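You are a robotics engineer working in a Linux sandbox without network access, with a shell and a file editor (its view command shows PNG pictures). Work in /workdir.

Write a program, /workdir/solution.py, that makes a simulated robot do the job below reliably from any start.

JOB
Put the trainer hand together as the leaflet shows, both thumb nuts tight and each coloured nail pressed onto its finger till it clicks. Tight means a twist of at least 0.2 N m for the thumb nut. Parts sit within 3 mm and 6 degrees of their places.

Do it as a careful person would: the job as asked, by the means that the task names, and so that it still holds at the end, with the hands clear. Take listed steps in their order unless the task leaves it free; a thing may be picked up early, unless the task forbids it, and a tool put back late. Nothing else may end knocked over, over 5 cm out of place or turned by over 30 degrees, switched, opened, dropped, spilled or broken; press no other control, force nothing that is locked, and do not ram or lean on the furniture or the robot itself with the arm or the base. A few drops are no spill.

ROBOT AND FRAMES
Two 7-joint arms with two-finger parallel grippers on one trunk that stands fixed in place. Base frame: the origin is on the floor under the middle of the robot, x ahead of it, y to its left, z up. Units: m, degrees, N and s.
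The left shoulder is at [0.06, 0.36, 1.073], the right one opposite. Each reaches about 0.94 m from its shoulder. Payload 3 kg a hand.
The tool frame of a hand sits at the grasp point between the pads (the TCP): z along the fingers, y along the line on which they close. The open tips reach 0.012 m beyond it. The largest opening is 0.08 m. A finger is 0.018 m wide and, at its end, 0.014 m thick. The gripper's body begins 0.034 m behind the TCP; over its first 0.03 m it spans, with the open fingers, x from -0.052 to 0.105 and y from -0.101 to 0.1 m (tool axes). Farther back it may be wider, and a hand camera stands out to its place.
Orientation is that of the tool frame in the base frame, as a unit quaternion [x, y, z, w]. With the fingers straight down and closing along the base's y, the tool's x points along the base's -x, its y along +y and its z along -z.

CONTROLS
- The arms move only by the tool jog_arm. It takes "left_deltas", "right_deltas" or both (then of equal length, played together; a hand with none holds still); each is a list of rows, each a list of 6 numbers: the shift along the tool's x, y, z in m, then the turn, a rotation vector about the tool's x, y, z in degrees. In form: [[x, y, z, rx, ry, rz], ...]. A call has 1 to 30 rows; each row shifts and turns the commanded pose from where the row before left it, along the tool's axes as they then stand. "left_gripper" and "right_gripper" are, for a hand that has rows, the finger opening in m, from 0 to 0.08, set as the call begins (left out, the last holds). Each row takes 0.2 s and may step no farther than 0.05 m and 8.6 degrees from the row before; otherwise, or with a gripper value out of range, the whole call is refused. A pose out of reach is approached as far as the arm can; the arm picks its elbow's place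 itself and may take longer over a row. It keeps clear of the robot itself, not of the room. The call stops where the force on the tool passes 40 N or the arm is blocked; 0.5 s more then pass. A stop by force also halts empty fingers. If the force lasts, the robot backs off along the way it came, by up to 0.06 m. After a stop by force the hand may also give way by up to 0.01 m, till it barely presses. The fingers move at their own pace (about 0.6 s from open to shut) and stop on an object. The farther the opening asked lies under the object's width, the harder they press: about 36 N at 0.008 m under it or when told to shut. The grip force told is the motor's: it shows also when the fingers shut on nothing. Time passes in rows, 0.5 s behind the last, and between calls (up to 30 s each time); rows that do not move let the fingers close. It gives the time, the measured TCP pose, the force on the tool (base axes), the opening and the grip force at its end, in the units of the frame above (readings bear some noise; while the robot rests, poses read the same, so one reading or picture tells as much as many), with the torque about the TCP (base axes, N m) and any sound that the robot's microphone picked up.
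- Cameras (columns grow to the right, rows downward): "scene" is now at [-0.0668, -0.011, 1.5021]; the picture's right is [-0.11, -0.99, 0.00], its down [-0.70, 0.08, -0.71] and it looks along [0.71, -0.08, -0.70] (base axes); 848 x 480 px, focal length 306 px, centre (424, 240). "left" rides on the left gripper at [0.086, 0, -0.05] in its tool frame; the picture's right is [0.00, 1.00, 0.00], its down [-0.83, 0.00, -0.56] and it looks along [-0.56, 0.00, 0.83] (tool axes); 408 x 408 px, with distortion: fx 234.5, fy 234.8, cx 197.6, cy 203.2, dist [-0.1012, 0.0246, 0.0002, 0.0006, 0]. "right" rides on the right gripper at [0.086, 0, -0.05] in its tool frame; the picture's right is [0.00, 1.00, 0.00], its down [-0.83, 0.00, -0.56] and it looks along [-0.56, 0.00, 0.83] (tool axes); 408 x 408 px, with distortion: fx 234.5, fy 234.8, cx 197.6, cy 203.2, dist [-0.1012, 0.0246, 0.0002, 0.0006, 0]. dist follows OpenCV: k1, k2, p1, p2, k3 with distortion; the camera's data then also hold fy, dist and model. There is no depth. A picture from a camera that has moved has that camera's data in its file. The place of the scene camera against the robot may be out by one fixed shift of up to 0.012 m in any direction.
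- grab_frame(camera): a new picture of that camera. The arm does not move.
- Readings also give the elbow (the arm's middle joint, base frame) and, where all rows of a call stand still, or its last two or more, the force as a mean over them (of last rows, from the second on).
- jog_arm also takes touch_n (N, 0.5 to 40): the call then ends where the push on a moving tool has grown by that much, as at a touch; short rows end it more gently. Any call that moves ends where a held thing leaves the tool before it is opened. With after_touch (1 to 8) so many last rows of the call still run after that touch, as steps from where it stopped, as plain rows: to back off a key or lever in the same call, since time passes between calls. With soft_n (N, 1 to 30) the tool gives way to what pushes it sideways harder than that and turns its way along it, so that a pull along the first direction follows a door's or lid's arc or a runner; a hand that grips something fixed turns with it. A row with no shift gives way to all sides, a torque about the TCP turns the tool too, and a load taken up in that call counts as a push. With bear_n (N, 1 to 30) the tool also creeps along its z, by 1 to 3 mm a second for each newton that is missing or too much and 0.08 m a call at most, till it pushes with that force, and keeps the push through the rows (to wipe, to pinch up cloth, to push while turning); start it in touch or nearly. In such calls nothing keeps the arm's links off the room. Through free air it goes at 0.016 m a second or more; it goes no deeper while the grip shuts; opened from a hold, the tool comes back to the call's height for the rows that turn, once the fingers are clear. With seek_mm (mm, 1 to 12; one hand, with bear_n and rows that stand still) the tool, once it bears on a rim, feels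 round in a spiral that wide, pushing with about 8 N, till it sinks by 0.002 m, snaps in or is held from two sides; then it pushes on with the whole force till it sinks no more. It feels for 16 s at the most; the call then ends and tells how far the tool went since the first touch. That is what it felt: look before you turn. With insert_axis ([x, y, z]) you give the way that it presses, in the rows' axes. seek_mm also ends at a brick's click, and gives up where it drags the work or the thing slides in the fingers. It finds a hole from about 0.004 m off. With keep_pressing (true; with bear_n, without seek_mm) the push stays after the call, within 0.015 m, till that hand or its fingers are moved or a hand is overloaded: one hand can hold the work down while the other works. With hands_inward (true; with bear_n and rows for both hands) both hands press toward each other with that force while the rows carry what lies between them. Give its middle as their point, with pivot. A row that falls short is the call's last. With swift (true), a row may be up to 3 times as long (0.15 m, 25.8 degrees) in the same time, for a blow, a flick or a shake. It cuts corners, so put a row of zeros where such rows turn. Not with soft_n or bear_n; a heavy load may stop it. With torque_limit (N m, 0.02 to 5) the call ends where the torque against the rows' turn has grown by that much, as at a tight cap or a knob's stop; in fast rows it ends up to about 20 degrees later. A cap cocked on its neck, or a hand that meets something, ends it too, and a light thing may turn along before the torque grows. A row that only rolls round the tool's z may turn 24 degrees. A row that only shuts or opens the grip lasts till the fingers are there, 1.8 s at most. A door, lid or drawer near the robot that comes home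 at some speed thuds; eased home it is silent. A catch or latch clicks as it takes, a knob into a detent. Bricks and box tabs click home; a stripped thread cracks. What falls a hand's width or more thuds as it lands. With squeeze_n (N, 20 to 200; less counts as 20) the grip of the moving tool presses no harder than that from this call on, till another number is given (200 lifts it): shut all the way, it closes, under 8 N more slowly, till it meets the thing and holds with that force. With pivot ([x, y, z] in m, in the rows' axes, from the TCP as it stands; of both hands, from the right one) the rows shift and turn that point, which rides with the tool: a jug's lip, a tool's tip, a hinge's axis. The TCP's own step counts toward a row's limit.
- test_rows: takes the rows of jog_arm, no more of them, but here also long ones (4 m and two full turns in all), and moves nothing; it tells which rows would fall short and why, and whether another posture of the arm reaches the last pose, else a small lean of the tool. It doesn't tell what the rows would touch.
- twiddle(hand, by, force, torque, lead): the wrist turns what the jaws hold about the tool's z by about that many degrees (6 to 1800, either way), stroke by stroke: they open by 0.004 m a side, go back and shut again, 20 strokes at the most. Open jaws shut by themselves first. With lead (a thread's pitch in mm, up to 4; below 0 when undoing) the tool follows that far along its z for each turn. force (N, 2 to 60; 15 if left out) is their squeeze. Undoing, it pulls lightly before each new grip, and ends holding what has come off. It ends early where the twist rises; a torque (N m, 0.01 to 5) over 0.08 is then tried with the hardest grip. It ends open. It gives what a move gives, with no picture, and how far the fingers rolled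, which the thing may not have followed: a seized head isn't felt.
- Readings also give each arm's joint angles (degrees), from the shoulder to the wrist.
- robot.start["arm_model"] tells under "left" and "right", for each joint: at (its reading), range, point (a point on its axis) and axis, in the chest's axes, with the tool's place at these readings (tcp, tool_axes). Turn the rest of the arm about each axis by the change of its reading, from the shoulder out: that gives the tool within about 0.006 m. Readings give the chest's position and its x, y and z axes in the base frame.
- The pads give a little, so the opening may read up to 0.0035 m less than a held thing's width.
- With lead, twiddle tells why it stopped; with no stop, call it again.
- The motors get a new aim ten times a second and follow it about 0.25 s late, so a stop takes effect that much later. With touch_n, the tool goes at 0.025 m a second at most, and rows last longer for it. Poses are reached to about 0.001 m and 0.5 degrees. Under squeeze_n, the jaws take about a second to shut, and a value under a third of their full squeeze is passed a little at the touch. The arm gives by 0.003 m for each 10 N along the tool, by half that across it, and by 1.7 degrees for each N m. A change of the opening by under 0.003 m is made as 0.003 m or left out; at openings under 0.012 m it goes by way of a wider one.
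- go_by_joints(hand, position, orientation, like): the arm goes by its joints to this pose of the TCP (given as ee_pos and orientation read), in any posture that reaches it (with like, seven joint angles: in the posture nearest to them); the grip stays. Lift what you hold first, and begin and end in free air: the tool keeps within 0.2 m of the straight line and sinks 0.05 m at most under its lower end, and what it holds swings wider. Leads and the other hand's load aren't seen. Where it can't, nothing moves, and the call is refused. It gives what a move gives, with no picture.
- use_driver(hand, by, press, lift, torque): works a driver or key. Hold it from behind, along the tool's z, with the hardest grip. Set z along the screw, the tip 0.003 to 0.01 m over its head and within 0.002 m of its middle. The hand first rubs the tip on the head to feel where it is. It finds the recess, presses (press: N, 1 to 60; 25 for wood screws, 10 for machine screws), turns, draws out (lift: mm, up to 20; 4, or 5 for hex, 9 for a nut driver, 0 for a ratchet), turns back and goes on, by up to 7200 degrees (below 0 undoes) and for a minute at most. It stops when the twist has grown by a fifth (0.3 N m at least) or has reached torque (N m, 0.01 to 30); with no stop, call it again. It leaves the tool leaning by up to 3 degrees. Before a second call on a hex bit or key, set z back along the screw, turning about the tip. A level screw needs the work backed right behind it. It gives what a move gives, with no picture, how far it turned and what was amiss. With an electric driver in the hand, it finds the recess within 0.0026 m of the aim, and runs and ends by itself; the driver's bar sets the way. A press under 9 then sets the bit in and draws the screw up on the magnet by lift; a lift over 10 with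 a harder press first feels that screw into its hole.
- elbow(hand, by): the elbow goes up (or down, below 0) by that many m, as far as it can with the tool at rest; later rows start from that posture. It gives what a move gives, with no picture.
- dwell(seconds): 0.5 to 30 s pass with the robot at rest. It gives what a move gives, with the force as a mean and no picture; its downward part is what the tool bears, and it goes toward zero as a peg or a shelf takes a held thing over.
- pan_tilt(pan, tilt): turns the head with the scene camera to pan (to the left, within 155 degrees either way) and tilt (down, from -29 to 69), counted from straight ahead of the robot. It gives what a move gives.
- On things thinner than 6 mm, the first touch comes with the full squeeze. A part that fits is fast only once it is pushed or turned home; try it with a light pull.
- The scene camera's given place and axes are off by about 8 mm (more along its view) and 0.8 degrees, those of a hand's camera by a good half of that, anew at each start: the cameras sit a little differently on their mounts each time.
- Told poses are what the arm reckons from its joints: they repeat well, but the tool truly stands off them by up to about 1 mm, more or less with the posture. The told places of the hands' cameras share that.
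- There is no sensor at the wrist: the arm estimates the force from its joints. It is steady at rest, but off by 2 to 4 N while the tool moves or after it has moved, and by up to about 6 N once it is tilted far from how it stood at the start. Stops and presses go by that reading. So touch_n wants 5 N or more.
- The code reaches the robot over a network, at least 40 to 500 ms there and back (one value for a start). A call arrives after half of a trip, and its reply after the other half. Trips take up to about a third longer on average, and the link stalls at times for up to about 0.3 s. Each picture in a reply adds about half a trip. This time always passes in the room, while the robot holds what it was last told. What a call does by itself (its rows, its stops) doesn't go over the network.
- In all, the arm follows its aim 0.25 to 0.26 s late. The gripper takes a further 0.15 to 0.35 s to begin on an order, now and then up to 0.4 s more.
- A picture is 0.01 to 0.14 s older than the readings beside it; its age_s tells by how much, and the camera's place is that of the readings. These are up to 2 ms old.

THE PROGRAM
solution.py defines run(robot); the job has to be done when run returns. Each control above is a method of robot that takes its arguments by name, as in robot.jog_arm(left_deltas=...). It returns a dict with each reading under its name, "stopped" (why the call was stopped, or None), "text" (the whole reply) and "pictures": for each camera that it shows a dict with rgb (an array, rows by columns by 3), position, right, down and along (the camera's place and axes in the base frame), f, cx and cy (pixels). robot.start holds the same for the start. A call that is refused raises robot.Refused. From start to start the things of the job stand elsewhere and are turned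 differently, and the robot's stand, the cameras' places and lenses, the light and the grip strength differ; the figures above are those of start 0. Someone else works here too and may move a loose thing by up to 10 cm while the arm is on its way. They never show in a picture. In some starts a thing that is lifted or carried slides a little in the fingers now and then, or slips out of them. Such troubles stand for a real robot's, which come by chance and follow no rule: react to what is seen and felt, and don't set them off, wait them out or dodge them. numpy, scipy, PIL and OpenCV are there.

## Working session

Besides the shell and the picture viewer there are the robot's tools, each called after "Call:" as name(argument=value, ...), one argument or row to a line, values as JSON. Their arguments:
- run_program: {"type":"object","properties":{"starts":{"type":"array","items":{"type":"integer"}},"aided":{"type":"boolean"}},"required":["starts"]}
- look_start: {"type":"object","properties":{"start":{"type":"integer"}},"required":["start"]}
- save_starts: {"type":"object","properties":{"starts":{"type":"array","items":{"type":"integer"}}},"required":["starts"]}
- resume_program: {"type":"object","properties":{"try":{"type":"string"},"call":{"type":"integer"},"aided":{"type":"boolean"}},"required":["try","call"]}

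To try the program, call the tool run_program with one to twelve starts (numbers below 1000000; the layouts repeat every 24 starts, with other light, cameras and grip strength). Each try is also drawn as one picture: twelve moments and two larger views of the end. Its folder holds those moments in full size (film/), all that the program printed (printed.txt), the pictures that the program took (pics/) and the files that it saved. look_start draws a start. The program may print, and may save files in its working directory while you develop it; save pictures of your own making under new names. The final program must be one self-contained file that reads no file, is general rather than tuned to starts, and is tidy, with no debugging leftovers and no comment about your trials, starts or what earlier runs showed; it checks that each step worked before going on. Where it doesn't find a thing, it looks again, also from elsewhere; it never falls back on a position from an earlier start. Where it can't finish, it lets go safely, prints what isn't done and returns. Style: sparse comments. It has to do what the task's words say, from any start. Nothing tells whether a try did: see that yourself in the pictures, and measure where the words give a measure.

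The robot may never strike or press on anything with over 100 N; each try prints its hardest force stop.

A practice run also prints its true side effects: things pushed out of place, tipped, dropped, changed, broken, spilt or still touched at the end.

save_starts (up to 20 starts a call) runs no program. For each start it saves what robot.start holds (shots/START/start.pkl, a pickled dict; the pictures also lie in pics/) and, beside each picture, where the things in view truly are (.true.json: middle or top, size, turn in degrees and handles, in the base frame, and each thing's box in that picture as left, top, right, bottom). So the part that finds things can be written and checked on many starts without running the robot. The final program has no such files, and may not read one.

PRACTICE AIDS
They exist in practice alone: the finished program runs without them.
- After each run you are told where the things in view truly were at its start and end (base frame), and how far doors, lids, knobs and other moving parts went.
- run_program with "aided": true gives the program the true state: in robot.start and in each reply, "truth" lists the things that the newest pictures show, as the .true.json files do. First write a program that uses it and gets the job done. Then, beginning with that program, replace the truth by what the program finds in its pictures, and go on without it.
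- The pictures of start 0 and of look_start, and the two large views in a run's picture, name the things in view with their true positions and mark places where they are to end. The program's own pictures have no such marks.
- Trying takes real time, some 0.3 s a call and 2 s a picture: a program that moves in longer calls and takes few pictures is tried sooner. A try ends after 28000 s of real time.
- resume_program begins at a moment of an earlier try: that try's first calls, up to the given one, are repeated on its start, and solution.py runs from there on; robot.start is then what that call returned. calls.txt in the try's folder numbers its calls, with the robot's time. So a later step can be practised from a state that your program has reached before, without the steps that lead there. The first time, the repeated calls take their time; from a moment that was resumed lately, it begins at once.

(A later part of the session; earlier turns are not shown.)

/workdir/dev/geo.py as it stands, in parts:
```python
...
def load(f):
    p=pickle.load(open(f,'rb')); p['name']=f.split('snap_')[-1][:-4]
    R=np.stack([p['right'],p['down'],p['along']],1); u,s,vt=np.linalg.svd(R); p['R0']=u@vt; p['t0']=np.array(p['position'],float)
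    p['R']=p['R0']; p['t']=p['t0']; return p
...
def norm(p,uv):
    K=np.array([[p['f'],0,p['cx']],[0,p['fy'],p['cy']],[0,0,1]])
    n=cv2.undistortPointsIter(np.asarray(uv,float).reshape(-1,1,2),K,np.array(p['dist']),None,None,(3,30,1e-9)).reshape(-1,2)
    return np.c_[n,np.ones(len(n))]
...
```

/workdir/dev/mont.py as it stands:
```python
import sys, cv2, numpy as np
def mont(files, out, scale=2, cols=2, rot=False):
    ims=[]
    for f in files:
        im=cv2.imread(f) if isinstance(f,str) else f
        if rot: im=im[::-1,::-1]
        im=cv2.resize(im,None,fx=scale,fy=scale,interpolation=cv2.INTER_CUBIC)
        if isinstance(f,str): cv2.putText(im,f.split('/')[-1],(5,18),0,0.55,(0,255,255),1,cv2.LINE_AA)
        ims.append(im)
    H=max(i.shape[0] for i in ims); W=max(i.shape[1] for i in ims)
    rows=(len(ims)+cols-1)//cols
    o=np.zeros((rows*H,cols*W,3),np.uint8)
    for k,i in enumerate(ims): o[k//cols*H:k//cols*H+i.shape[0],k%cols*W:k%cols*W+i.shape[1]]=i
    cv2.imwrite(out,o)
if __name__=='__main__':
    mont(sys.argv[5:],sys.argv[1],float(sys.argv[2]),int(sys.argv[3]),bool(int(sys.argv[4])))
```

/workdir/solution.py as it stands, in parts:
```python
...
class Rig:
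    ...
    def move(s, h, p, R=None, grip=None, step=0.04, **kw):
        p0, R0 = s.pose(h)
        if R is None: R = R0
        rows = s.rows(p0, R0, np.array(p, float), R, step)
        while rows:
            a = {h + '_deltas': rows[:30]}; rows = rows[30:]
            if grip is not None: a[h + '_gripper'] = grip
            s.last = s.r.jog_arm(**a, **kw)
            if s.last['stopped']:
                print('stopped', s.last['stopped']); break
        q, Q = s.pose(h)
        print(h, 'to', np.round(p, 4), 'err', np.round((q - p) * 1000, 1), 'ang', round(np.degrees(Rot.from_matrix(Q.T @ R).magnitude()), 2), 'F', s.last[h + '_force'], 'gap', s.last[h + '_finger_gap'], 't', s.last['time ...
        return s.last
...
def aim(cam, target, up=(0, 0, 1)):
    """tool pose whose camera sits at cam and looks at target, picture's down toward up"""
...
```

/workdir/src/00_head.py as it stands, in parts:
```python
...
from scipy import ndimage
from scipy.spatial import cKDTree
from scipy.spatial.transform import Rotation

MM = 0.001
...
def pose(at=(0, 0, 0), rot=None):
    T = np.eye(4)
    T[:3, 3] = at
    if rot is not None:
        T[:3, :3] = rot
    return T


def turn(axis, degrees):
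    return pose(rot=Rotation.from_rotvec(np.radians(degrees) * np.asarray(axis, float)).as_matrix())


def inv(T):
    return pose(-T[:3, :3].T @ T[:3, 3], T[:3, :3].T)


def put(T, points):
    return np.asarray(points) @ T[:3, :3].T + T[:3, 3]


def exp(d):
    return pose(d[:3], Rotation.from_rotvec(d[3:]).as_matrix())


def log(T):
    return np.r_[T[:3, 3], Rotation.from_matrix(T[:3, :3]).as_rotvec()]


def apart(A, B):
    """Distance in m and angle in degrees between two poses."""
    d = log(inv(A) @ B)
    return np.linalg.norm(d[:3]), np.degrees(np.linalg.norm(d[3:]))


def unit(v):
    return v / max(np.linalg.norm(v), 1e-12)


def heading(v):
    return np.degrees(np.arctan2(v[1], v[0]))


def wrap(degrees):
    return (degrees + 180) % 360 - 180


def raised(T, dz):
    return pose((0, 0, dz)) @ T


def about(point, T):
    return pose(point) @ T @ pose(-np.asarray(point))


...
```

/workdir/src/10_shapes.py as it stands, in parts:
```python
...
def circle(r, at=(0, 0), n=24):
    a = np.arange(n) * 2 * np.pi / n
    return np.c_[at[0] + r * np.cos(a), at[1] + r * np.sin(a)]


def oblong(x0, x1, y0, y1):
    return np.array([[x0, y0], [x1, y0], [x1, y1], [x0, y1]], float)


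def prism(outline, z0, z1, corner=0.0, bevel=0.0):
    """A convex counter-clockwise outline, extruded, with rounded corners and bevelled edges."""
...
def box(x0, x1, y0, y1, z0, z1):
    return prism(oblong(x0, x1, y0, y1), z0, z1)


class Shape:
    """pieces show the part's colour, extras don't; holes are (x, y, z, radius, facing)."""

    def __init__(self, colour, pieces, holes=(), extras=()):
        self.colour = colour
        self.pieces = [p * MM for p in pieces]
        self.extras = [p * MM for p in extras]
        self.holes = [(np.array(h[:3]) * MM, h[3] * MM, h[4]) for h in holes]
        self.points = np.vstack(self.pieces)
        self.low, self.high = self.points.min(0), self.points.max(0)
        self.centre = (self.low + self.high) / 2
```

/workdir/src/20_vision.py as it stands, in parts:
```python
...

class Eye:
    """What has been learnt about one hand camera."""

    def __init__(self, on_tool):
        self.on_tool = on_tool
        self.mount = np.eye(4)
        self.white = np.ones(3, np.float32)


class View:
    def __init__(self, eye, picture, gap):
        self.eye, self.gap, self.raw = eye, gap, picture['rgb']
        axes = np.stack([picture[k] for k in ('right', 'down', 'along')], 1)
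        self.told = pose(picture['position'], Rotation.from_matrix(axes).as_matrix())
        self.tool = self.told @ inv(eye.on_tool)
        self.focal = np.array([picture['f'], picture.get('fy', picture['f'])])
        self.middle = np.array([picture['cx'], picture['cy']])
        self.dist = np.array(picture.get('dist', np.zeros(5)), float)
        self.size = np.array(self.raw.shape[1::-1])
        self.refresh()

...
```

```bash
cd /workdir; cat runs/008_start0/printed.txt | cut -c1-260 | head -30
```

```text
<class 'list'>
{'name': 'trainer hand base', 'centre': [0.79, -0.049, 0.777], 'size': [0.2, 0.22, 0.074], 'yaw': -101.0, 'tilt': 0, 'foot_top_z': [0.74, 0.814]}
left to [0.5 0.4 1. ] err [-0.6  0.4 -0.1] ang 0.26 F [-1.8, -1.2, 1.7] gap 0.08 t 2.0 pics []
right to [ 0.7147 -0.0259  0.871 ] err [-0.6  0.3  0.7] ang 0.47 F [-1.2, 1.6, 0.4] gap 0.0304 t 4.9 pics []
right to [ 0.7147 -0.0259  0.771 ] err [ 0.4  1.6 -0.2] ang 0.46 F [-1.7, 1.0, 0.5] gap 0.0304 t 9.5 pics []
[-1.7, 0.9, 0.6] [-0.16, -0.22, 0.03]
right to [ 0.7147 -0.0259  0.771 ] err [-0.1 -0.6 -0.5] ang 0.44 F [-1.7, 0.0, 1.4] gap 0.0099 t 12.6 pics []
right to [ 0.7147 -0.0259  0.771 ] err [-0.1 -0.6 -0.5] ang 0.29 F [-2.6, -2.2, 1.3] gap 0.0099 t 13.5 pics []
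[-2.7, -2.0, 1.4] [0.17, 0.0, 0.29]
right to [ 0.7147 -0.0259  0.781 ] err [-0.8  0.8 -4. ] ang 1.08 F [0.3, 0.3, -13.0] gap 0.01 t 16.5 pics []
[-1.2, 1.7, -11.5] [-0.08, 0.39, -0.15]
up10 [{'name': 'trainer hand base', 'centre': [0.789, -0.048, 0.782], 'size': [0.2, 0.22, 0.074], 'yaw': -101.0, 'tilt': 2, 'foot_top_z': [0.74, 0.823]}]
right to [ 0.7147 -0.0259  0.801 ] err [ 0.6 -0.3  4.5] ang 0.51 F [-0.3, 0.9, -11.4] gap 0.0125 t 20.4 pics []
[0.8, 2.7, -10.8] [-0.03, 0.7, 0.02]
up30 [{'name': 'trainer hand base', 'centre': [0.79, -0.049, 0.796], 'size': [0.2, 0.22, 0.074], 'yaw': -101.0, 'tilt': 11, 'foot_top_z': [0.739, 0.853]}]
right to [ 0.7147 -0.0259  0.7715] err [-0.3  0.1  1.3] ang 0.91 F [-1.4, 1.7, -8.1] gap 0.01 t 25.1 pics []
down [{'name': 'trainer hand base', 'centre': [0.789, -0.049, 0.777], 'size': [0.2, 0.22, 0.074], 'yaw': -101.0, 'tilt': 0, 'foot_top_z': [0.74, 0.814]}]
right to [ 0.6147 -0.0259  0.7715] err [ 2.  -1.1  1.7] ang 0.41 F [3.1, -1.3, -4.1] gap 0.01 t 28.2 pics []
[2.8, -0.9, -4.6] [0.18, -0.37, -0.06]
dragged [{'name': 'trainer hand base', 'centre': [0.691, -0.049, 0.777], 'size': [0.2, 0.22, 0.074], 'yaw': -101.0, 'tilt': 0, 'foot_top_z': [0.74, 0.814]}]
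right to [ 0.6119 -0.0395  0.7715] err [-1.9  1.5  1.7] ang 0.94 F [-4.2, 3.1, 0.6] gap 0.011 t 31.4 pics []
1 [{'name': 'trainer hand base', 'centre': [0.686, -0.053, 0.777], 'size': [0.2, 0.22, 0.074], 'yaw': -95.0, 'tilt': 0, 'foot_top_z': [0.74, 0.815]}]
right to [ 0.6114 -0.0534  0.7715] err [-1.   1.4 -0.7] ang 0.44 F [-5.7, 5.8, -1.4] gap 0.0126 t 33.1 pics []
2 [{'name': 'trainer hand base', 'centre': [0.688, -0.058, 0.776], 'size': [0.2, 0.22, 0.074], 'yaw': -90.0, 'tilt': 1, 'foot_top_z': [0.738, 0.815]}]
right to [ 0.6134 -0.0671  0.7715] err [-5.5  5.5 -0.5] ang 0.82 F [-19.7, 11.9, 0.4] gap 0.0154 t 34.9 pics []
3 [{'name': 'trainer hand base', 'centre': [0.685, -0.063, 0.776], 'size': [0.2, 0.22, 0.074], 'yaw': -88.0, 'tilt': 1, 'foot_top_z': [0.738, 0.815]}]
stopped stopped in row 5 (right hand): the force on the tool passed its limit at 40 N (the readings are from after the stop); the commanded pose is now the measured one
right to [ 0.6177 -0.0803  0.7715] err [-7.5  6.9 -0.6] ang 4.4 F [-1.1, 0.0, 0.0] gap 0.0132 t 36.6 pics []
4 [{'name': 'trainer hand base', 'centre': [0.687, -0.067, 0.776], 'size': [0.2, 0.22, 0.074], 'yaw': -89.0, 'tilt': 1, 'foot_top_z': [0.738, 0.815]}]
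right to [ 0.6102 -0.0734  0.7709] err [ 0.2 -0.4  0.9] ang 0.26 F [-1.0, 0.0, -0.8] gap 0.0301 t 38.6 pics []
```

View /workdir/runs/008_start0/film.png

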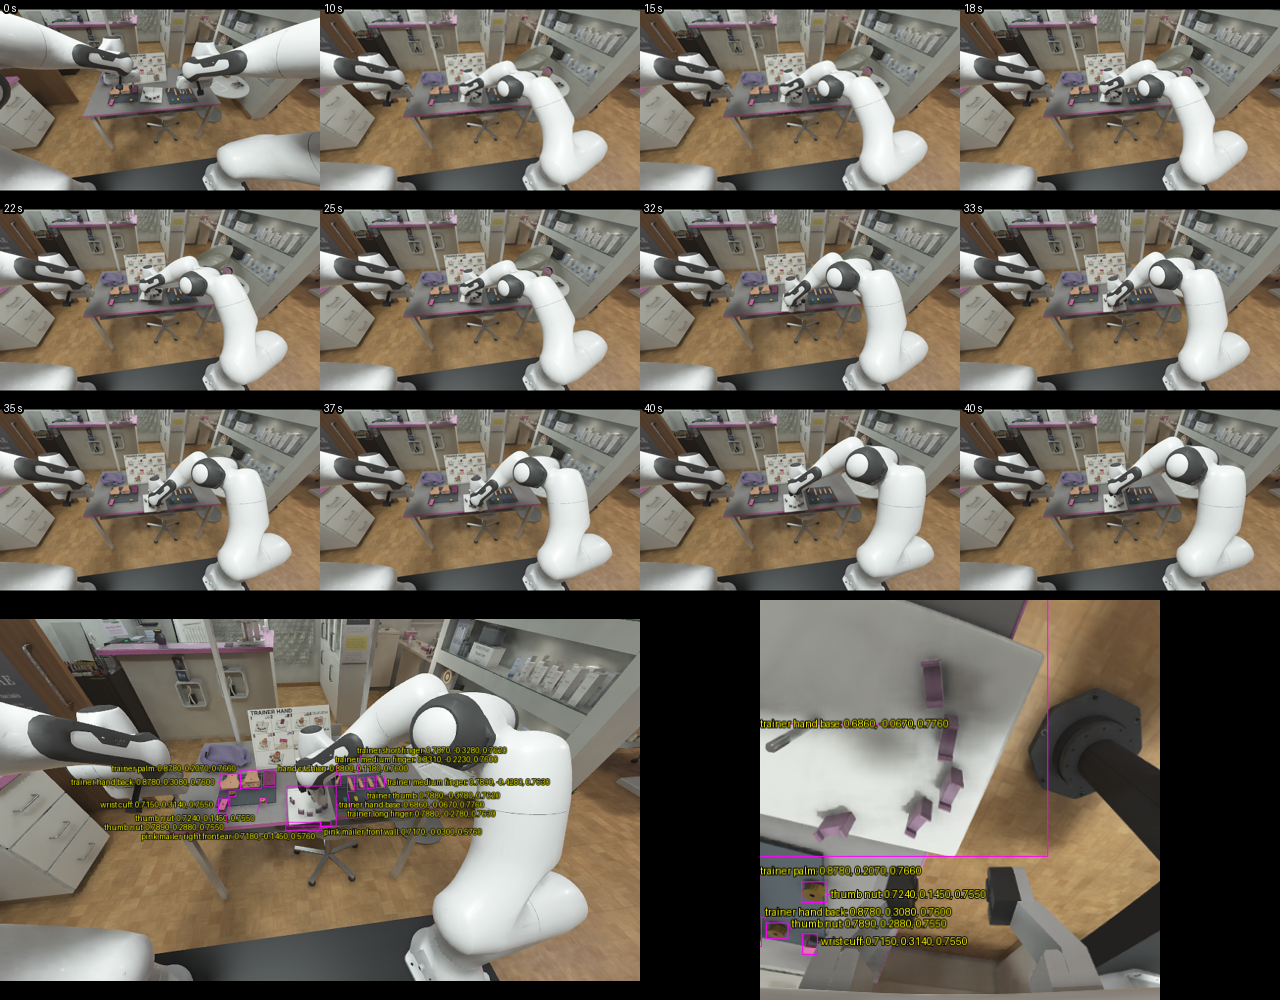

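```bash
cd /workdir
cat dev/e4.py; cut -c1-200 runs/007_start0/printed.txt; cat runs/007_start0/calls.txt | cut -c1-150 | grep -v grab | head -70
```

```text
def run(robot):
    g = Rig(robot); h = 'right'
    def show(tag, poses, grip=None):
        for k, (yaw, pitch, roll) in enumerate(poses):
            g.move(h, [0.62, -0.12, 0.95], down(yaw, pitch, roll), grip=grip)
            r = g.snap('left', f'{tag}{k}')
            pickle.dump(g.pose(h), open(f'tool_{tag}{k}.pkl', 'wb'))
    g.move('left', [0.6, 0.25, 0.98], down())
    g.move('left', *aim(np.array([0.62, 0.08, 0.93]), [0.62, -0.12, 0.93]))
    for tag, P, z in (('fin', [0.788, -0.278], 0.7685), ('thumb', [0.788, -0.378], 0.7685), ('nail', [0.678, -0.28], 0.772)):
        g.move(h, P + [0.92], down(1), grip=0.035)
        g.move(h, P + [z + 0.01], down(1)); g.move(h, P + [z], down(1))
        r = g.move(h, P + [z], down(1), grip=0.0); g.last = robot.dwell(seconds=0.5); print(g.last['right_finger_gap'], g.last['right_grasp_force'])
        g.move(h, P + [0.9], down(1)); g.snap(h, tag + 'own')
        g.move(h, [0.62, -0.25, 0.95], down(0))
        show(tag, [(0, 0, 0), (0, 0, -35), (90, 0, 0), (90, 70, 0)])
        g.move(h, [0.62, -0.25, 0.95], down(90, 70))
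        g.snap(h, tag + 'own2')
        g.move(h, P + [0.92], down(1))
        g.move(h, P + [z + 0.01], down(1)); g.move(h, P + [z + 0.001], down(1)); g.move(h, P + [z + 0.001], down(1), grip=0.035); g.move(h, P + [0.92], down(1))
left to [0.6  0.25 0.98] err [0.  0.3 0.2] ang 0.2 F [2.0, -0.8, -0.4] gap 0.08 t 1.4 pics []
left to [ 0.62   -0.0097  0.973 ] err [ 0.  -0.4 -0.6] ang 0.25 F [1.5, 1.5, -0.9] gap 0.08 t 4.7 pics []
right to [ 0.788 -0.278  0.92 ] err [-0.3 -0.4  0.3] ang 0.37 F [-0.4, 0.4, 1.8] gap 0.0349 t 7.1 pics []
right to [ 0.788  -0.278   0.7785] err [ 1.  -0.7 -0.2] ang 0.24 F [-0.6, -0.2, -0.8] gap 0.0349 t 8.6 pics []
right to [ 0.788  -0.278   0.7685] err [ 0.4  1.  -0.2] ang 0.24 F [-2.2, 1.3, -0.6] gap 0.0349 t 9.5 pics []
right to [ 0.788  -0.278   0.7685] err [-0.2 -0.3 -0.3] ang 0.35 F [0.3, 0.5, 1.3] gap 0.0168 t 10.8 pics []
0.0168 36.6
right to [ 0.788 -0.278  0.9  ] err [ 0.  -0.2 -0.4] ang 0.2 F [-0.8, -0.2, -0.8] gap 0.0168 t 13.4 pics []
right to [ 0.62 -0.25  0.95] err [-0.4 -0.4  0.2] ang 0.32 F [-2.2, 0.6, 0.7] gap 0.0168 t 15.6 pics []
right to [ 0.62 -0.12  0.95] err [0.9 0.8 0.2] ang 0.26 F [-0.5, 0.4, -1.1] gap 0.0168 t 17.1 pics []
right to [ 0.62 -0.12  0.95] err [-0.9 -0.3 -1. ] ang 0.37 F [0.9, -0.2, -1.6] gap 0.0168 t 19.2 pics []
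right to [ 0.62 -0.12  0.95] err [ 0.6 -0.3  1. ] ang 0.23 F [-0.2, 1.0, -1.3] gap 0.0168 t 22.8 pics []
right to [ 0.62 -0.12  0.95] err [ 0.  -0.5  0.1] ang 0.32 F [1.9, -0.1, -0.5] gap 0.0168 t 25.7 pics []
right to [ 0.62 -0.25  0.95] err [-0.5  0.8 -0.1] ang 0.27 F [2.2, -1.2, 0.2] gap 0.0168 t 27.5 pics []
right to [ 0.788 -0.278  0.92 ] err [ 0.8 -1.3  0.4] ang 0.14 F [-1.2, 0.6, 0.1] gap 0.0168 t 31.3 pics []
stopped stopped in row 4 (right hand): the held thing left the tool; the commanded pose is now the measured one
right to [ 0.788  -0.278   0.7785] err [-0.2  1.1  3.3] ang 0.17 F [-0.8, 1.7, 1.8] gap 0.0 t 33.0 pics []
right to [ 0.788  -0.278   0.7695] err [ 3.1  0.7 12.2] ang 0.59 F [-3.1, 1.8, 20.8] gap 0.0 t 33.9 pics []
stopped stopped in row 1 (right hand): the force on the tool passed its limit at 50 N (the readings are from after the stop); the commanded pose is now the measured one
right to [ 0.788  -0.278   0.7695] err [ 4.   0.6 12.3] ang 0.46 F [-1.3, -0.6, 6.1] gap 0.0272 t 35.1 pics []
right to [ 0.788 -0.278  0.92 ] err [-0.7 -0.1 -1.1] ang 0.17 F [-2.4, 1.4, -0.3] gap 0.0107 t 36.5 pics []
right to [ 0.788 -0.378  0.92 ] err [0.2 0.7 0.3] ang 0.27 F [-1.0, 1.7, -1.2] gap 0.0347 t 37.8 pics []
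right to [ 0.788  -0.378   0.7785] err [-0.1 -0.5  0.9] ang 0.14 F [-1.5, 0.4, -1.2] gap 0.0347 t 39.2 pics []
right to [ 0.788  -0.378   0.7685] err [-0.6 -0.2 -0.7] ang 0.18 F [0.1, 1.1, 0.5] gap 0.0347 t 40.1 pics []
right to [ 0.788  -0.378   0.7685] err [-0.7  0.4  0.4] ang 0.35 F [0.3, 0.1, 1.0] gap 0.0198 t 41.5 pics []
0.0198 36.0
stopped stopped in row 4 (right hand): the held thing left the tool; the commanded pose is now the measured one
right to [ 0.788 -0.378  0.9  ] err [  0.5  -0.4 -23. ] ang 0.26 F [-1.3, 2.2, -0.1] gap 0.0 t 44.0 pics []
right to [ 0.62 -0.25  0.95] err [-0.1  0.5 -0.4] ang 0.36 F [0.1, 0.6, -0.3] gap 0.0 t 46.4 pics []
right to [ 0.62 -0.12  0.95] err [-0.6 -0.3  0.1] ang 0.32 F [-1.0, 1.9, -0.2] gap 0.0 t 47.9 pics []
right to [ 0.62 -0.12  0.95] err [-0.1  0.4  0.5] ang 0.37 F [0.2, -0.4, -0.9] gap 0.0 t 49.8 pics []
right to [ 0.62 -0.12  0.95] err [0.2 0.2 0. ] ang 0.41 F [-0.1, 0.6, 0.6] gap 0.0 t 53.4 pics []
right to [ 0.62 -0.12  0.95] err [ 0.3 -0.1  0.9] ang 0.52 F [1.4, -1.1, -0.6] gap 0.0 t 56.2 pics []
right to [ 0.62 -0.25  0.95] err [ 0.2  1.2 -0.7] ang 0.18 F [1.7, 0.8, -1.8] gap 0.0 t 58.7 pics []
right to [ 0.788 -0.378  0.92 ] err [0.4 0.4 0.8] ang 0.19 F [-1.2, 1.4, -0.2] gap 0.0 t 62.6 pics []
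right to [ 0.788  -0.378   0.7785] err [ 0.6 -1.4  3.1] ang 0.36 F [-2.4, 0.9, 8.5] gap 0.0 t 64.0 pics []
right to [ 0.788  -0.378   0.7695] err [ 2.3 -0.9 12.2] ang 0.59 F [-6.5, -1.0, 27.0] gap 0.0 t 64.9 pics []
stopped stopped in row 1 (right hand): the force on the tool passed its limit at 124 N (the readings are from after the stop); the commanded pose is now the measured one
right to [ 0.788  -0.378   0.7695] err [ 4.8  2.6 12.2] ang 1.06 F [-1.4, 3.7, 0.3] gap 0.0114 t 65.9 pics []
right to [ 0.788 -0.378  0.92 ] err [ 0.2 -2.3 -2. ] ang 0.93 F [-1.6, 1.6, 0.3] gap 0.0 t 68.1 pics []
right to [ 0.678 -0.28   0.92 ] err [-0.6 -0.8 -1.3] ang 0.35 F [-0.9, 1.0, -0.8] gap 0.035 t 69.5 pics []
right to [ 0.678 -0.28   0.782] err [0.7 1.4 0.7] ang 0.23 F [-1.3, 0.3, 1.2] gap 0.035 t 71.0 pics []
right to [ 0.678 -0.28   0.772] err [-0.6 -0.5 -0.6] ang 0.23 F [-1.2, 0.5, 1.1] gap 0.035 t 71.8 pics []
right to [ 0.678 -0.28   0.772] err [0.6 0.5 0.6] ang 0.35 F [-1.6, 0.0, 1.0] gap 0.0149 t 73.2 pics []
0.0149 36.0
right to [ 0.678 -0.28   0.9  ] err [-0.5  0.2  0. ] ang 0.23 F [-1.6, -0.3, -0.1] gap 0.0149 t 76.0 pics []
right to [ 0.62 -0.25  0.95] err [ 0.7 -1.  -0.6] ang 0.38 F [0.1, 0.6, -0.3] gap 0.0149 t 77.7 pics []
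right to [ 0.62 -0.12  0.95] err [ 0.5 -0.4  0.7] ang 0.34 F [0.7, -0.4, 1.3] gap 0.0149 t 79.2 pics []
right to [ 0.62 -0.12  0.95] err [-0.9  0.7  0.2] ang 0.6 F [0.0, 0.1, 0.5] gap 0.0149 t 81.2 pics []
right to [ 0.62 -0.12  0.95] err [ 0.4 -0.2 -0.4] ang 0.44 F [-0.9, 1.5, -0.2] gap 0.0149 t 84.6 pics []
right to [ 0.62 -0.12  0.95] err [0.5 0.  0.5] ang 0.37 F [2.1, 1.4, -0.4] gap 0.0149 t 87.4 pics []
right to [ 0.62 -0.25  0.95] err [ 0.3  0.3 -0.8] ang 0.42 F [0.2, 3.0, -1.3] gap 0.0149 t 89.2 pics []
right to [ 0.678 -0.28   0.92 ] err [-0.3 -0.5 -0.3] ang 0.36 F [0.9, 0.3, 0.3] gap 0.0149 t 93.0 pics []
right to [ 0.678 -0.28   0.782] err [0.6 0.6 0. ] ang 0.54 F [-0.1, -1.0, 1.8] gap 0.0149 t 94.5 pics []
right to [ 0.678 -0.28   0.773] err [-0.1 -0.3 -0.2] ang 0.44 F [2.2, 0.7, 0.2] gap 0.0149 t 95.3 pics []
right to [ 0.678 -0.28   0.773] err [ 0.   0.8 -0.4] ang 0.44 F [0.4, 0.6, 0.3] gap 0.0349 t 96.7 pics []
right to [ 0.678 -0.28   0.92 ] err [-0.1 -0.2  0.2] ang 0.33 F [0.0, -0.3, -0.2] gap 0.0349 t 98.1 pics []
1 1.4 s jog_arm
2 4.7 s jog_arm
3 7.1 s jog_arm
4 8.6 s jog_arm
5 9.5 s jog_arm
6 10.8 s jog_arm
7 12.0 s dwell
8 13.4 s jog_arm
10 15.6 s jog_arm
11 17.1 s jog_arm
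13 19.2 s jog_arm
15 22.8 s jog_arm
17 25.7 s jog_arm
19 27.5 s jog_arm
21 31.3 s jog_arm
22 33.0 s jog_arm
23 33.9 s jog_arm
24 35.1 s jog_arm
25 36.5 s jog_arm
26 37.8 s jog_arm
27 39.2 s jog_arm
28 40.1 s jog_arm
29 41.5 s jog_arm
30 42.6 s dwell
31 44.0 s jog_arm
33 46.4 s jog_arm
34 47.9 s jog_arm
36 49.8 s jog_arm
38 53.4 s jog_arm
40 56.2 s jog_arm
42 58.7 s jog_arm
44 62.6 s jog_arm
45 64.0 s jog_arm
46 64.9 s jog_arm
47 65.9 s jog_arm
48 68.1 s jog_arm
49 69.5 s jog_arm
50 71.0 s jog_arm
51 71.8 s jog_arm
52 73.2 s jog_arm
53 74.4 s dwell
54 76.0 s jog_arm
56 77.7 s jog_arm
57 79.2 s jog_arm
59 81.2 s jog_arm
61 84.6 s jog_arm
63 87.4 s jog_arm
65 89.2 s jog_arm
67 93.0 s jog_arm
68 94.5 s jog_arm
69 95.3 s jog_arm
70 96.7 s jog_arm
71 98.1 s jog_arm
```

```bash
cd /workdir/dev; time python3 shapes_fit.py | grep mk_ ; python3 - <<'EOF'
import pickle
s=pickle.load(open('/workdir/shots/0/start.pkl','rb'))
print(s.keys()); print(s['arm_model']['left']); print({k:(v if k!='rgb' else v.shape) for k,v in s['pictures']['left'].items()})
EOF
```

```text
mk_base 2877 mad 0.5 {'w': 24.59, 'w0': 27.57, 't': 9.2, 'h': 31.12, 'H': 38.05, 'l': 2.35, 'x0': -89.64, 'y0': -21.4, 'a0': -149.3, 'x1': -55.63, 'y1': -92.06, 'a1': -110.2, 'x2': -20.21, 'y2': -109.39, 'a2': -97.05, 'x3': 19.02, 'y3': -95.35, 'a3': -82.44, 'x4': 50.3, 'y4': -76.41, 'a4': -68.24}
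mk_back 1676 mad 0.24 {'w': 26.11, 'top': 73.95, 'c': 7.65, 'b': 3.89, 'wl': 38.11, 'tx': -54.38, 'ty': 4.94, 'lx': -37.94, 'f': -39.58, 'rx': 39.74, 'sx': 42.97, 'sy': -2.27, 'wr': 38.41, 'h': 10.05, 'r': 3.42, 'd': 55.85}
mk_palm 1924 mad 0.28 {'w': 26.1, 'top': 75.32, 'c': 8.29, 'b': 2.37, 'wl': 37.69, 'tx': -54.25, 'ty': 5.27, 'lx': -37.97, 'f': -39.78, 'rx': 39.78, 'sx': 42.96, 'sy': -2.22, 'wr': 36.86, 'h': 10.42, 'r': 3.47, 'd': 55.65, 'H': 21.23, 'uw': 25.33, 'utop': 72.87, 'ul': -31.38, 'ur': 39.11}
mk_cush 1367 mad 0.28 {'w': 27.98, 'y0': -36.37, 'y1': 73.64, 'h': 9.06, 'c': 5.73, 'b': 3.37, 'r': 3.48, 'd': 55.65}
mk_cuff 943 mad 0.41 {'a': 29.77, 'b': 13.95, 'h': 20.75, 't': 4.39, 'l': 2.53, 'r': 3.6}
mk_nut 1107 mad 0.4 {'R': 12.82, 'h': 10.18, 'r': 3.19}
mk_f 6250 mad 0.55 {'eh': 10.53, 'b': 4.38, 'R': 7.49, 'n': 5.12, 'x0': 11.9, 'h': 13.8, 'st': 22.27, 'dw': 0.06, 'h2': 13.62, 'tl': 3.52, 'dw2': 0.11, 'h3': 10.36, 'dw3': 3.64, 'z4': 1.65, 'h4': 10.36, 'r': 3.2, 'L0': 95.87, 'L1': 81.7, 'L2': 65.77, 'L3': 67.71, 'w': 8.82, 'wt': 10.25}
mk_n 1443 mad 0.49 {'x0': -10.5, 'x1': 19.92, 'z1': 2.04, 'z2': 3.04, 'k2': 0.87, 'z3': 4.99, 'w0': 2.67, 'w1': 5.06, 'w2': 6.86, 'w3': 7.49, 'w4': 7.57, 'w5': 7.12, 'w6': 6.0, 'w7': 3.31, 'w8': 0.95}
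dict_keys(['stopped', 'text', 'time_s', 'left_ee_pos', 'left_orientation', 'left_force', 'left_ft_torque', 'left_finger_gap', 'left_grasp_force', 'left_joint angles', 'left_elbow', 'right_ee_pos', 'right_orientation', 'right_force', 'right_ft_torque', 'right_finger_gap', 'right_grasp_force', 'right_joint angles', 'right_elbow', 'chest position', 'chest axes', 'head pan, tilt', 'pictures', 'arm_model'])
{'at': [20.42, 0.44, 4.39, 122.13, -0.1, 57.5, 24.86], 'range': [[-164.0, 164.0], [-99.0, 99.0], [-164.0, 164.0], [6.0, 174.0], [-164.0, 164.0], [-33.0, 179.0], [-209.0, 119.0]], 'point': [[0.06, 0.36, 0.0], [0.06, 0.36, 0.0], [0.0623, 0.3591, 0.316], [0.1372, 0.3245, 0.3154], [0.4712, 0.17, 0.1782], [0.4712, 0.17, 0.1782], [0.551, 0.1331, 0.0711]], 'axis': [[0.0, 0.0, -1.0], [0.3489, 0.9371, 0.0], [-0.0073, 0.0027, -1.0], [0.4196, 0.9077, -0.0006], [-0.7648, 0.3539, 0.5383], [0.4205, 0.9073, 0.0009], [0.0007, -0.0013, 1.0]], 'slides': [False, False, False, False, False, False, False], 'tcp': [0.5509, 0.1333, -0.0289], 'tool_axes': [[-1.0, 0.0002, 0.0007], [0.0002, 1.0, 0.0013], [-0.0007, 0.0013, -1.0]]}
{'position': array([0.4664, 0.1335, 1.0945]), 'right': array([5.e-04, 1.e+00, 1.e-03]), 'down': array([ 0.8273, -0.0009,  0.5618]), 'along': array([ 5.618e-01,  6.000e-04, -8.273e-01]), 'f': 234.5, 'cx': 197.6, 'cy': 203.2, 'fy': 234.8, 'dist': array([-0.1012,  0.0246,  0.0002,  0.0006,  0.    ]), 'model': 'radial', 'age_s': 0.038, 'rgb': (408, 408, 3)}
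real	0m11.242s
user	0m10.556s
sys	0m0.729s
```

```bash
cd /workdir; python3 - <<'EOF'
s=open('src/00_head.py').read()
s=s.replace("from scipy.spatial import cKDTree\n","from scipy.spatial import ConvexHull\n")
s=s.replace('''def about(point, T):''','''def flat(x, y, z, yaw=0):
    """A level pose, given in mm and degrees."""
    return pose(np.array([x, y, z]) * MM) @ turn(Z, yaw)


def about(point, T):''')
open('src/00_head.py','w').write(s)
s=open('src/10_shapes.py').read()
s=s[:s.index('class Shape:')]+'''class Solid:
    """A convex piece, as corners and as half-spaces."""

    def __init__(self, corners):
        self.corners = np.asarray(corners) * MM
        planes = np.unique(ConvexHull(self.corners).equations.round(6), axis=0)
        self.normals, self.offsets = planes[:, :3], -planes[:, 3]
        self.centre = (self.corners.min(0) + self.corners.max(0)) / 2
        self.radius = np.linalg.norm(self.corners - self.centre, axis=1).max()

    def pierce(self, origins, directions):
        """Where rays enter and leave; they miss where the first lies behind the second."""
        room = self.offsets - origins @ self.normals.T
        rate = np.atleast_2d(directions) @ self.normals.T
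        rate = np.where(np.abs(rate) < 1e-9, 1e-9, rate)
        t = room / rate
        return np.where(rate < 0, t, -np.inf).max(1), np.where(rate > 0, t, np.inf).min(1)


class Shape:
    """pieces show the part's colour, extras don't; holes are (x, y, z, radius, facing)."""

    def __init__(self, colour, pieces, holes=(), extras=(), pinches=(), rests=(0,)):
        self.colour, self.pinches, self.rests = colour, pinches, rests
        self.pieces = [Solid(p) for p in pieces]
        self.extras = [Solid(p) for p in extras]
        self.solids = self.pieces + self.extras
        self.holes = [(np.array(h[:3]) * MM, h[3] * MM, h[4]) for h in holes]
        self.points = np.vstack([p.corners for p in self.pieces])
        self.low, self.high = self.points.min(0), self.points.max(0)
        self.centre = (self.low + self.high) / 2
        self.radius = np.linalg.norm(self.points - self.centre, axis=1).max()
'''
open('src/10_shapes.py','w').write(s)
EOF
cat > src/12_parts.py <<'EOF'

# ---------------------------------------------------------------- the kit
# Frames: base and plates at the front stud with y toward the wrist, fingers at the eye and nails at the socket
# with x toward the tip; z = 0 is the underside.

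STUD_GAP = 56
CUSHION_Z, PALM_Z, FINGER_Z, BACK_Z, CUFF_Z = 14, 23.2, 33.2, 44.4, 54.5
STUD_TOPS = (69, 74)
PEG_FROM_TIP, BED_Z = 14.2, 10.4

# The leaflet, from thumb to little finger: pin, heading, length, half width, nail.
DIGITS = {'thumb': ((-45.3, 3), -152, 68, 10.3, 'purple'),
          'index finger': ((-33, -32), -111, 82, 8.85, 'red'),
          'middle finger': ((-11, -32), -97, 96, 8.85, 'teal'),
          'ring finger': ((11, -32), -83, 82, 8.85, 'yellow'),
          'little finger': ((33, -32), -69, 66, 8.85, 'blue')}


def rod(x, y, radius, z0, z1):
    return prism(circle(radius, (x, y), 12), z0, z1)


def base_shape():
    cradles = []
    for pin, angle, length, half, _ in DIGITS.values():
        T, w = pose((*pin, 0)) @ turn(Z, angle) @ pose((length - 18, 0, 0)), half + 3.45
        walls = [(-w, w, FINGER_Z), (-w, 2.35 - w, 40), (w - 2.35, w, 40)]
        cradles += [put(T, box(-4.6, 4.6, y0, y1, CUSHION_Z, top)) for y0, y1, top in walls]
    studs = [rod(0, y, 2.9, CUSHION_Z, top) for y, top in zip((0, STUD_GAP), STUD_TOPS)]
    return Shape('cradle', cradles, extras=[box(-112.5, 87.5, -141, 79, 0, CUSHION_Z)] + studs)


def plate(height, bevel):
    return [prism(oblong(-26.1, 26.1, 10, 74), 0, height, 7.8, bevel),
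            prism([(-26.1, 38), (-54.3, 5), (-38, -39.7), (39.8, -39.7), (43, -2.2), (26.1, 38)], 0, height, 7.8, bevel)]


def stud_holes(height):
    return [(0, y, z, 3.45, facing) for y in (0, STUD_GAP) for z, facing in ((height, 1), (0, -1))]


def palm_shape():
    block = [prism(oblong(-25.3, 25.3, 10, 73), 8, 21.2, 3, 1.5),
             prism([(-25.3, 36), (-31.4, 10), (-31.4, -19), (39.1, -19), (39.1, -5), (25.3, 36)], 8, 21.2, 3, 1.5)]
    return Shape('skin', plate(10.2, 2.4) + block, stud_holes(21.2), [rod(*d[0], 2.5, 10, 19.5) for d in DIGITS.values()])


def finger_shape(length, half):
    bed = np.vstack([prism(oblong(20, length - 3.5, -half, half), 0, BED_Z, 4.5, 4.4),
                     prism(oblong(20, length, 3.6 - half, half - 3.6), 1.65, BED_Z, 2.6, 2.5)])
    pieces = [prism(circle(7.5), 0, 10.5), box(0, 16, -5.1, 5.1, 0, 10.5), bed,
              prism(oblong(11.9, length - 22.3, -half, half), 0, 13.7, 4.5, 4.4)]
    return Shape('skin', pieces, [(0, 0, 10.5, 3.2, 1), (0, 0, 0, 3.2, -1)],
                 [rod(length - PEG_FROM_TIP, 0, 1.75, BED_Z, 12.8)])


def cuff_shape():
    pieces = [box(-29.8, 29.8, -14, 14, 16.35, 20.75), box(-29.8, -27.3, -14, 14, 0, 20.75), box(27.3, 29.8, -14, 14, 0, 20.75)]
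    return Shape('pink', pieces, [(0, 0, 20.75, 3.6, 1), (0, 0, 16.35, 3.6, -1)])


def nail_shape(colour):
    side = np.c_[[-10.5, -9.5, -7, -3, 6, 11, 15, 18.7, 19.9], [2.7, 5.1, 6.9, 7.5, 7.6, 7.1, 6.0, 3.3, 1.0]]
    rim, middle = np.vstack([side * (1, -1), side[::-1]]), np.array([3.5, 0])
    layers = [np.c_[middle + (rim - middle) * k, np.full(len(rim), z)] for k, z in ((1, 0), (1, 2), (0.87, 3), (0.35, 5))]
    return Shape(colour, [np.vstack(layers)], [(0, 0, 0, 2.1, -1)])


BASE = base_shape()
CUSHION = Shape('plum', [prism(oblong(-28, 28, -36.3, 73.7), 0, 9.2, 5.7, 3.4)], stud_holes(9.2))
PALM = palm_shape()
BACK = Shape('skin', plate(10.05, 3.9), stud_holes(10.05))
CUFF = cuff_shape()
NUT = Shape('brass', [prism(circle(12.85, n=32), 3.8, 14)], [(0, 0, 14, 3.2, 1)], [rod(0, 0, 7, 0, 3.8)])
FINGERS = {(length, half): finger_shape(length, half) for _, _, length, half, _ in DIGITS.values()}
NAILS = {d[4]: nail_shape(d[4]) for d in DIGITS.values()}
EOF
cat > src/40_arm.py <<'EOF'

# ---------------------------------------------------------------- arms

DOWN = turn(Y, 180)


class Trouble(Exception):
    """A step went wrong in a way that a new look and a new try may mend."""


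def tilt_of(T):
    z = T[:3, 2]
    return unit(np.cross(-Z, z)) * np.arccos(np.clip(-z[2], -1, 1))


class Arm:
    def __init__(self, robot, side):
        self.robot, self.side = robot, side
        self.sign = 1 if side == 'left' else -1
        model = robot.start['arm_model'][side]
        chest = pose(robot.start['chest position'], np.transpose(robot.start['chest axes']))
        self.shoulder = put(chest, model['point'][0])
        self.read(robot.start)
        self.aim, self.opening, self.held = self.at, self.gap, None
        self.eye = Eye(inv(self.at) @ camera_pose(robot.start['pictures'][side]))

    def read(self, reply):
        side = self.side
        self.at = pose(reply[side + '_ee_pos'], Rotation.from_quat(reply[side + '_orientation']).as_matrix())
        self.gap, self.force = reply[side + '_finger_gap'], np.array(reply[side + '_force'])
        self.reply = reply

    def call(self, name, **arguments):
        self.read(getattr(self.robot, name)(**arguments))
        return self.reply['stopped']

    def stance(self, T):
        """The wrist's distance from the shoulder, the tool's yaw, and how far that is from mid range."""
        z = T[:3, 2]
        wrist = T[:3, 3] - 0.207 * z - self.shoulder
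        along = wrist @ z
        stretch = np.hypot(along, np.linalg.norm(wrist - along * z) - 0.088)
        middle = heading(wrist) - 45 * self.sign
        twist = wrap(heading((exp(np.r_[0, 0, 0, -tilt_of(T)]) @ T @ DOWN)[:3, 0]) - middle)
        return stretch, middle + twist, abs(twist)

    def reaches(self, T):
        stretch, _, twist = self.stance(T)
        return stretch < 0.706 and twist < 152

    def between(self, A, B, count):
        """Poses from A to B that turn the wrist the way round that its range allows."""
        a, b = (np.r_[T[:3, 3], tilt_of(T), self.stance(T)[1]] for T in (A, B))
        return [exp(s[:6]) @ turn(Z, s[6]) @ DOWN for s in np.linspace(a, b, count + 1)[1:]]

    def rows(self, goals, step, degrees=8.0):
        rows, T = [], self.aim
        for goal in goals:
            angle = abs(self.stance(goal)[1] - self.stance(T)[1]) + np.degrees(np.linalg.norm(tilt_of(goal) - tilt_of(T)))
            count = max(1, int(np.ceil(max(apart(T, goal)[0] / step, angle / degrees))))
            for P in self.between(T, goal, count):
                d = log(inv(T) @ P)
                rows.append([float(v) for v in np.r_[d[:3], np.degrees(d[3:])]])
                T = P
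        return rows

    def jog(self, rows, opening=None, **options):
        if opening is not None:
            self.opening = options[self.side + '_gripper'] = float(np.clip(opening, 0, 0.08))
        stopped = self.call('jog_arm', **{self.side + '_deltas': rows}, **options)
        for row in rows:
            self.aim = self.aim @ exp(np.r_[row[:3], np.radians(row[3:])])
        if stopped or 'bear_n' in options or apart(self.aim, self.at)[0] > 0.012:
            self.aim = self.at
        return stopped

    def go(self, *goals, step=0.045, opening=None, **options):
        """Moves through the goals; tells why it was stopped, if it was."""
        rows = self.rows(goals, step)
        for first in range(0, len(rows), 30):
            stopped = self.jog(rows[first:first + 30], opening, **options)
            if stopped:
                return stopped
        return None

    def set_jaws(self, opening, **options):
        return self.jog([[0.0] * 6], opening, **options)

    def look(self):
        return View(self.eye, self.robot.grab_frame(camera=self.side)['pictures'][self.side], self.gap)
EOF
python3 - <<'EOF'
s=open('/workdir/src/20_vision.py').read()
s=s.replace('''class Eye:''','''def camera_pose(picture):
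    axes = np.stack([picture[k] for k in ('right', 'down', 'along')], 1)
    return pose(picture['position'], Rotation.from_matrix(axes).as_matrix())


class Eye:''')
s=s.replace('''        axes = np.stack([picture[k] for k in ('right', 'down', 'along')], 1)
        self.told = pose(picture['position'], Rotation.from_matrix(axes).as_matrix())
''','''        self.told = camera_pose(picture)
''')
open('/workdir/src/20_vision.py','w').write(s)
EOF
cat > dev/xlib.py <<'EOF'
import pickle
from PIL import Image
ORIG={'trainer hand base':(12.5,31,-37),'hand cushion':(0,-18.7,-4.8),'trainer palm':(5.7,-17.1,-11),'trainer hand back':(5.7,-17.1,-5.5),'wrist cuff':(0,0,-10.4),'thumb nut':(0,0,-7)}
for n,L in (('trainer thumb',68),('trainer medium finger',82),('trainer long finger',96),('trainer short finger',66)): ORIG[n]=(-(L-7.5)/2,0,-7.4)
for c in NAILS: ORIG[c+' trainer nail']=(-4.7,0,-2.8)
def true_pose(t):
    extra=-90 if ('finger' in t['name'] or t['name']=='trainer thumb' or 'nail' in t['name']) else 0
    return pose(t['centre'])@turn(Z,t['yaw']+extra)@flat(*ORIG[t['name']])
class Lab:
    def __init__(s,robot):
        s.r=robot; s.L=Arm(robot,'left'); s.R=Arm(robot,'right'); s.truth=list(robot.start.get('truth') or [])
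    def see(s,cam='scene',name=None):
        r=s.r.grab_frame(camera=cam); s.truth=r['truth']
        if name:
            p=r['pictures'][cam]; Image.fromarray(p['rgb']).save(f'snap_{name}.png'); pickle.dump((p,r['truth']),open(f'snap_{name}.pkl','wb'))
        return r['truth']
    def get(s,name,k=0):
        t=[t for t in s.truth if t['name']==name]
        return true_pose(t[k]) if len(t)>k else None
    def tell(s,*names):
        for t in s.truth:
            if any(n in t['name'] for n in names): print('   true',t['name'],t['centre'],t['yaw'],t['tilt'],t['foot_top_z'])
def grip(x,y,z,yaw,pitch=0):
    return flat(x,y,z,yaw)@DOWN@turn(Y,-pitch)
def say(a,tag,ref=None):
    d='' if ref is None else np.round((a.at[:3,3]-ref[:3,3])/MM,1)
    t=a.reply['text']; snd=[l for l in t.split('\n') if 'sound' in l or 'heard' in l]
    print(tag,d,'F',a.force,'gap',a.gap,'t',a.reply['time_s'],(a.reply['stopped'] or '')[-150:],snd)
EOF
cat > dev/e6.py <<'EOF'
def run(robot):
    g=Lab(robot); a=g.L
    g.R.go(flat(480,-480,1000)@DOWN); a.go(flat(480,480,1000)@DOWN); g.see()
    B=g.get('trainer hand base'); P=g.get('hand cushion'); g.tell('base','cushion')
    G=grip(0,28,13,90,14)
    T=P@G; print(a.stance(T),a.stance(B@flat(0,0,60)@G))
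    a.go(raised(T,.1),opening=.07); a.go(T,step=.02); a.set_jaws(0); say(a,'shut',T)
    a.go(raised(T,.08),step=.02)
    H=lambda x,y,z,yaw=0: B@flat(x,y,z)@about((0,.056,0),turn(Z,yaw))@G
    a.go(H(0,0,85),step=.03); g.see('left','hover'); g.tell('cushion','base')
    for x,y in [(0,0),(1,0),(2,0),(3,0),(-1,0),(-2,0),(-3,0),(0,1),(0,2),(0,3),(0,-1),(0,-2),(0,-3),(0,0)]:
        a.go(H(x,y,78),step=.01); say(a,f'over {x} {y}',H(0,0,0))
        a.go(H(x,y,62),step=.002,touch_n=6); say(a,'     down',H(0,0,0))
        a.go(raised(a.aim,.003),H(x,y,80),step=.005)
    g.see('left','hover2'); g.tell('cushion','base')
    a.go(H(3,1,76),step=.01)
    a.jog([[0.]*6]*3,bear_n=8,seek_mm=6,insert_axis=[float(v) for v in a.aim[:3,:3].T@-Z]); say(a,'seek',H(0,0,0)); print(a.reply['text'])
    g.see('left','seek'); g.tell('cushion','base')
EOF
cat > mk.sh <<'EOF'
#!/bin/bash
# mk.sh [dev files...] : build solution.py
cd /workdir; cat src/*.py "$@" > solution.py; python3 -m py_compile solution.py && wc -l solution.py
EOF
chmod +x mk.sh; ./mk.sh dev/xlib.py dev/e6.py; python3 -c "
import time;t=time.time();exec(open('solution.py').read());print(time.time()-t,[len(s.normals) for s in PALM.solids])"
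```

```text
604 solution.py
0.5896213054656982 [102, 152, 102, 152, 14, 14, 14, 14, 14]
```

Call:
run_program(
  starts=[13],
  aided=true,
)

```text
start 13: the program ran to its end; ended at 92 s after 55 calls; force stops 0; side effects: hand base is still touched; hand cushion is still touched; picture: runs/009_start13/film.png
truly, at the start (base frame, m): trainer hand base middle [0.739, 0.034, 0.777], turned -91.0 degrees; hand cushion middle [0.83, 0.218, 0.76], turned -90.0 degrees; trainer palm middle [0.828, 0.307, 0.766], turned -90.0 degrees; trainer hand back middle [0.828, 0.408, 0.76], turned -90.0 degrees; wrist cuff middle [0.657, 0.308, 0.755], turned 163.0 degrees; trainer thumb middle [0.81, -0.31, 0.762], turned -90.0 degrees; trainer medium finger middle [0.851, -0.126, 0.755], turned 34.0 degrees; trainer long finger middle [0.811, -0.21, 0.763], turned -90.0 degrees; trainer medium finger middle [0.652, -0.315, 0.748], turned 177.0 degrees; trainer short finger middle [0.809, -0.26, 0.762], turned -90.0 degrees; thumb nut middle [0.653, 0.389, 0.747], turned 162.0 degrees; thumb nut middle [0.737, 0.371, 0.755], turned -26.0 degrees; purple trainer nail middle [0.701, -0.26, 0.763], turned -90.0 degrees; red trainer nail middle [0.701, -0.36, 0.763], turned -90.0 degrees; teal trainer nail middle [0.701, -0.16, 0.763], turned -90.0 degrees; yellow trainer nail middle [0.701, -0.21, 0.763], turned -90.0 degrees
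truly, at the end (base frame, m): trainer hand base middle [0.738, 0.035, 0.777], turned -91.0 degrees; hand cushion middle [0.789, 0.022, 0.761], turned -91.0 degrees; trainer thumb middle [0.81, -0.31, 0.762], turned -90.0 degrees; trainer medium finger middle [0.851, -0.126, 0.755], turned 34.0 degrees; trainer long finger middle [0.811, -0.21, 0.763], turned -90.0 degrees; trainer medium finger middle [0.652, -0.315, 0.748], turned 177.0 degrees; trainer short finger middle [0.809, -0.26, 0.762], turned -90.0 degrees; purple trainer nail middle [0.701, -0.26, 0.763], turned -90.0 degrees; red trainer nail middle [0.701, -0.36, 0.763], turned -90.0 degrees; teal trainer nail middle [0.701, -0.16, 0.763], turned -90.0 degrees; yellow trainer nail middle [0.701, -0.21, 0.763], turned -90.0 degrees; blue trainer nail middle [0.701, -0.31, 0.763], turned -90.0 degrees; trainer hand leaflet middle [1.03, -0.008, 0.873], turned -91.0 degrees; pink mailer front wall middle [0.667, 0.07, 0.576], turned to 0.0 degrees (shut 90.0, open 0.0); pink mailer right front ear middle [0.668, -0.045, 0.576], turned to -0.0 degrees (shut 90.0, open 0.0); pink mailer left front ear middle [0.668, 0.185, 0.576], turned to -0.0 degrees (shut 90.0, open 0.0)
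truly, parts that move: pink mailer front wall turns from 90 (shut) to 0 (open) degrees: 0 at the start, 0 to 0 on the way, 0 at the end; pink mailer right front ear turns from 90 (shut) to 0 (open) degrees: -0 at the start, -0 to -0 on the way, -0 at the end; pink mailer left front ear turns from 90 (shut) to 0 (open) degrees: -0 at the start, -0 to -0 on the way, -0 at the end
e tool changed by as much as was asked; the commanded pose now lies on the row's line, as far along as the tool got []
over 0 -1 [-1.4  0.3 78. ] F [-0.5 -1.9 -1.6] gap 0.0532 t 62.5  []
     down [-0.4  0.7 62.6] F [ 3.9 -2.6 -0.6] gap 0.0532 t 65.1  []
over 0 -2 [-2.2  0.7 77.9] F [-0.4 -0.4 -1.9] gap 0.0532 t 67.6  []
     down [-2.4  0.2 73.3] F [-1.6 -0.3 -0.1] gap 0.0532 t 69.5  row 5 (left hand): the force on the tool changed by as much as was asked; the commanded pose now lies on the row's line, as far along as the tool got []
over 0 -3 [-3.5  0.3 77.8] F [-0.9 -1.1 -0.9] gap 0.0532 t 71.6  []
     down [-2.9 -0.5 73.5] F [-0.2 -0.9 -0.2] gap 0.0532 t 73.5  row 6 (left hand): the force on the tool changed by as much as was asked; the commanded pose now lies on the row's line, as far along as the tool got []
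over 0 0 [-0.9  0.9 77.3] F [-1.5 -0.9 -0.7] gap 0.0532 t 75.6  []
     down [-0.8  0.4 62. ] F [-0.7 -1.4 -1.1] gap 0.0532 t 78.0  []
   true trainer hand base [0.738, 0.035, 0.777] -91.0 0 [0.74, 0.814]
   true hand cushion [0.788, 0.022, 0.826] -91.0 1 [0.82, 0.831]
seek [ 1.1  0.6 15.2] F [ 0.6 -0.9  0.8] gap 0.0532 t 91.4 stopped in row 3 (left hand): it sank and bears again, or is held from two sides; the commanded pose is now the measured one []
time_s: 91.4
left_ee_pos: [0.7989, 0.0211, 0.7682]
left_orientation: [0.008, 0.996, -0.001, 0.09]
left_force: [0.6, -0.9, 0.8]
left_mean force: [-0.61, -0.82, 3.5]
left_ft_torque: [0.19, -0.07, 0.02]
left_finger_gap: 0.0532
left_grasp_force: 28.4
left_joint angles: [27.4, 70.9, -3.9, 52.2, -1.0, 47.6, 26.1]
left_elbow: [0.3521, 0.215, 1.0979]
right_ee_pos: [0.4797, -0.4788, 1.0001]
right_orientation: [-0.001, 1.0, 0.0, 0.0]
right_force: [0.8, -0.3, -0.6]
right_mean force: [0.73, -0.28, -0.34]
right_ft_torque: [-0.02, 0.03, 0.02]
right_finger_gap: 0.0801
right_grasp_force: 0.1
right_joint angles: [-2.6, -14.0, -13.2, 145.0, -4.1, 48.6, -12.7]
right_elbow: [0.0611, -0.3789, 1.3991]
left joints allow a turn about the tool's z of: [250.0, -100.0]
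the left tool went since the first touch: [0.0001, 0.0036, -0.0581]
chest position: [0.0002, 0.0001, 1.0729]
chest axes: [[1.0, 0.0, 0.0], [0.0, 1.0, 0.0], [0.0, 0.0, 1.0]]
head pan, tilt: [-0.6, 42.2]
stopped in row 3 (left hand): it sank and bears again, or is held from two sides; the commanded pose is now the measured one
   true trainer hand base [0.738, 0.035, 0.777] -91.0 0 [0.74, 0.814]
   true hand cushion [0.789, 0.022, 0.761] -91.0 2 [0.754, 0.768]
```

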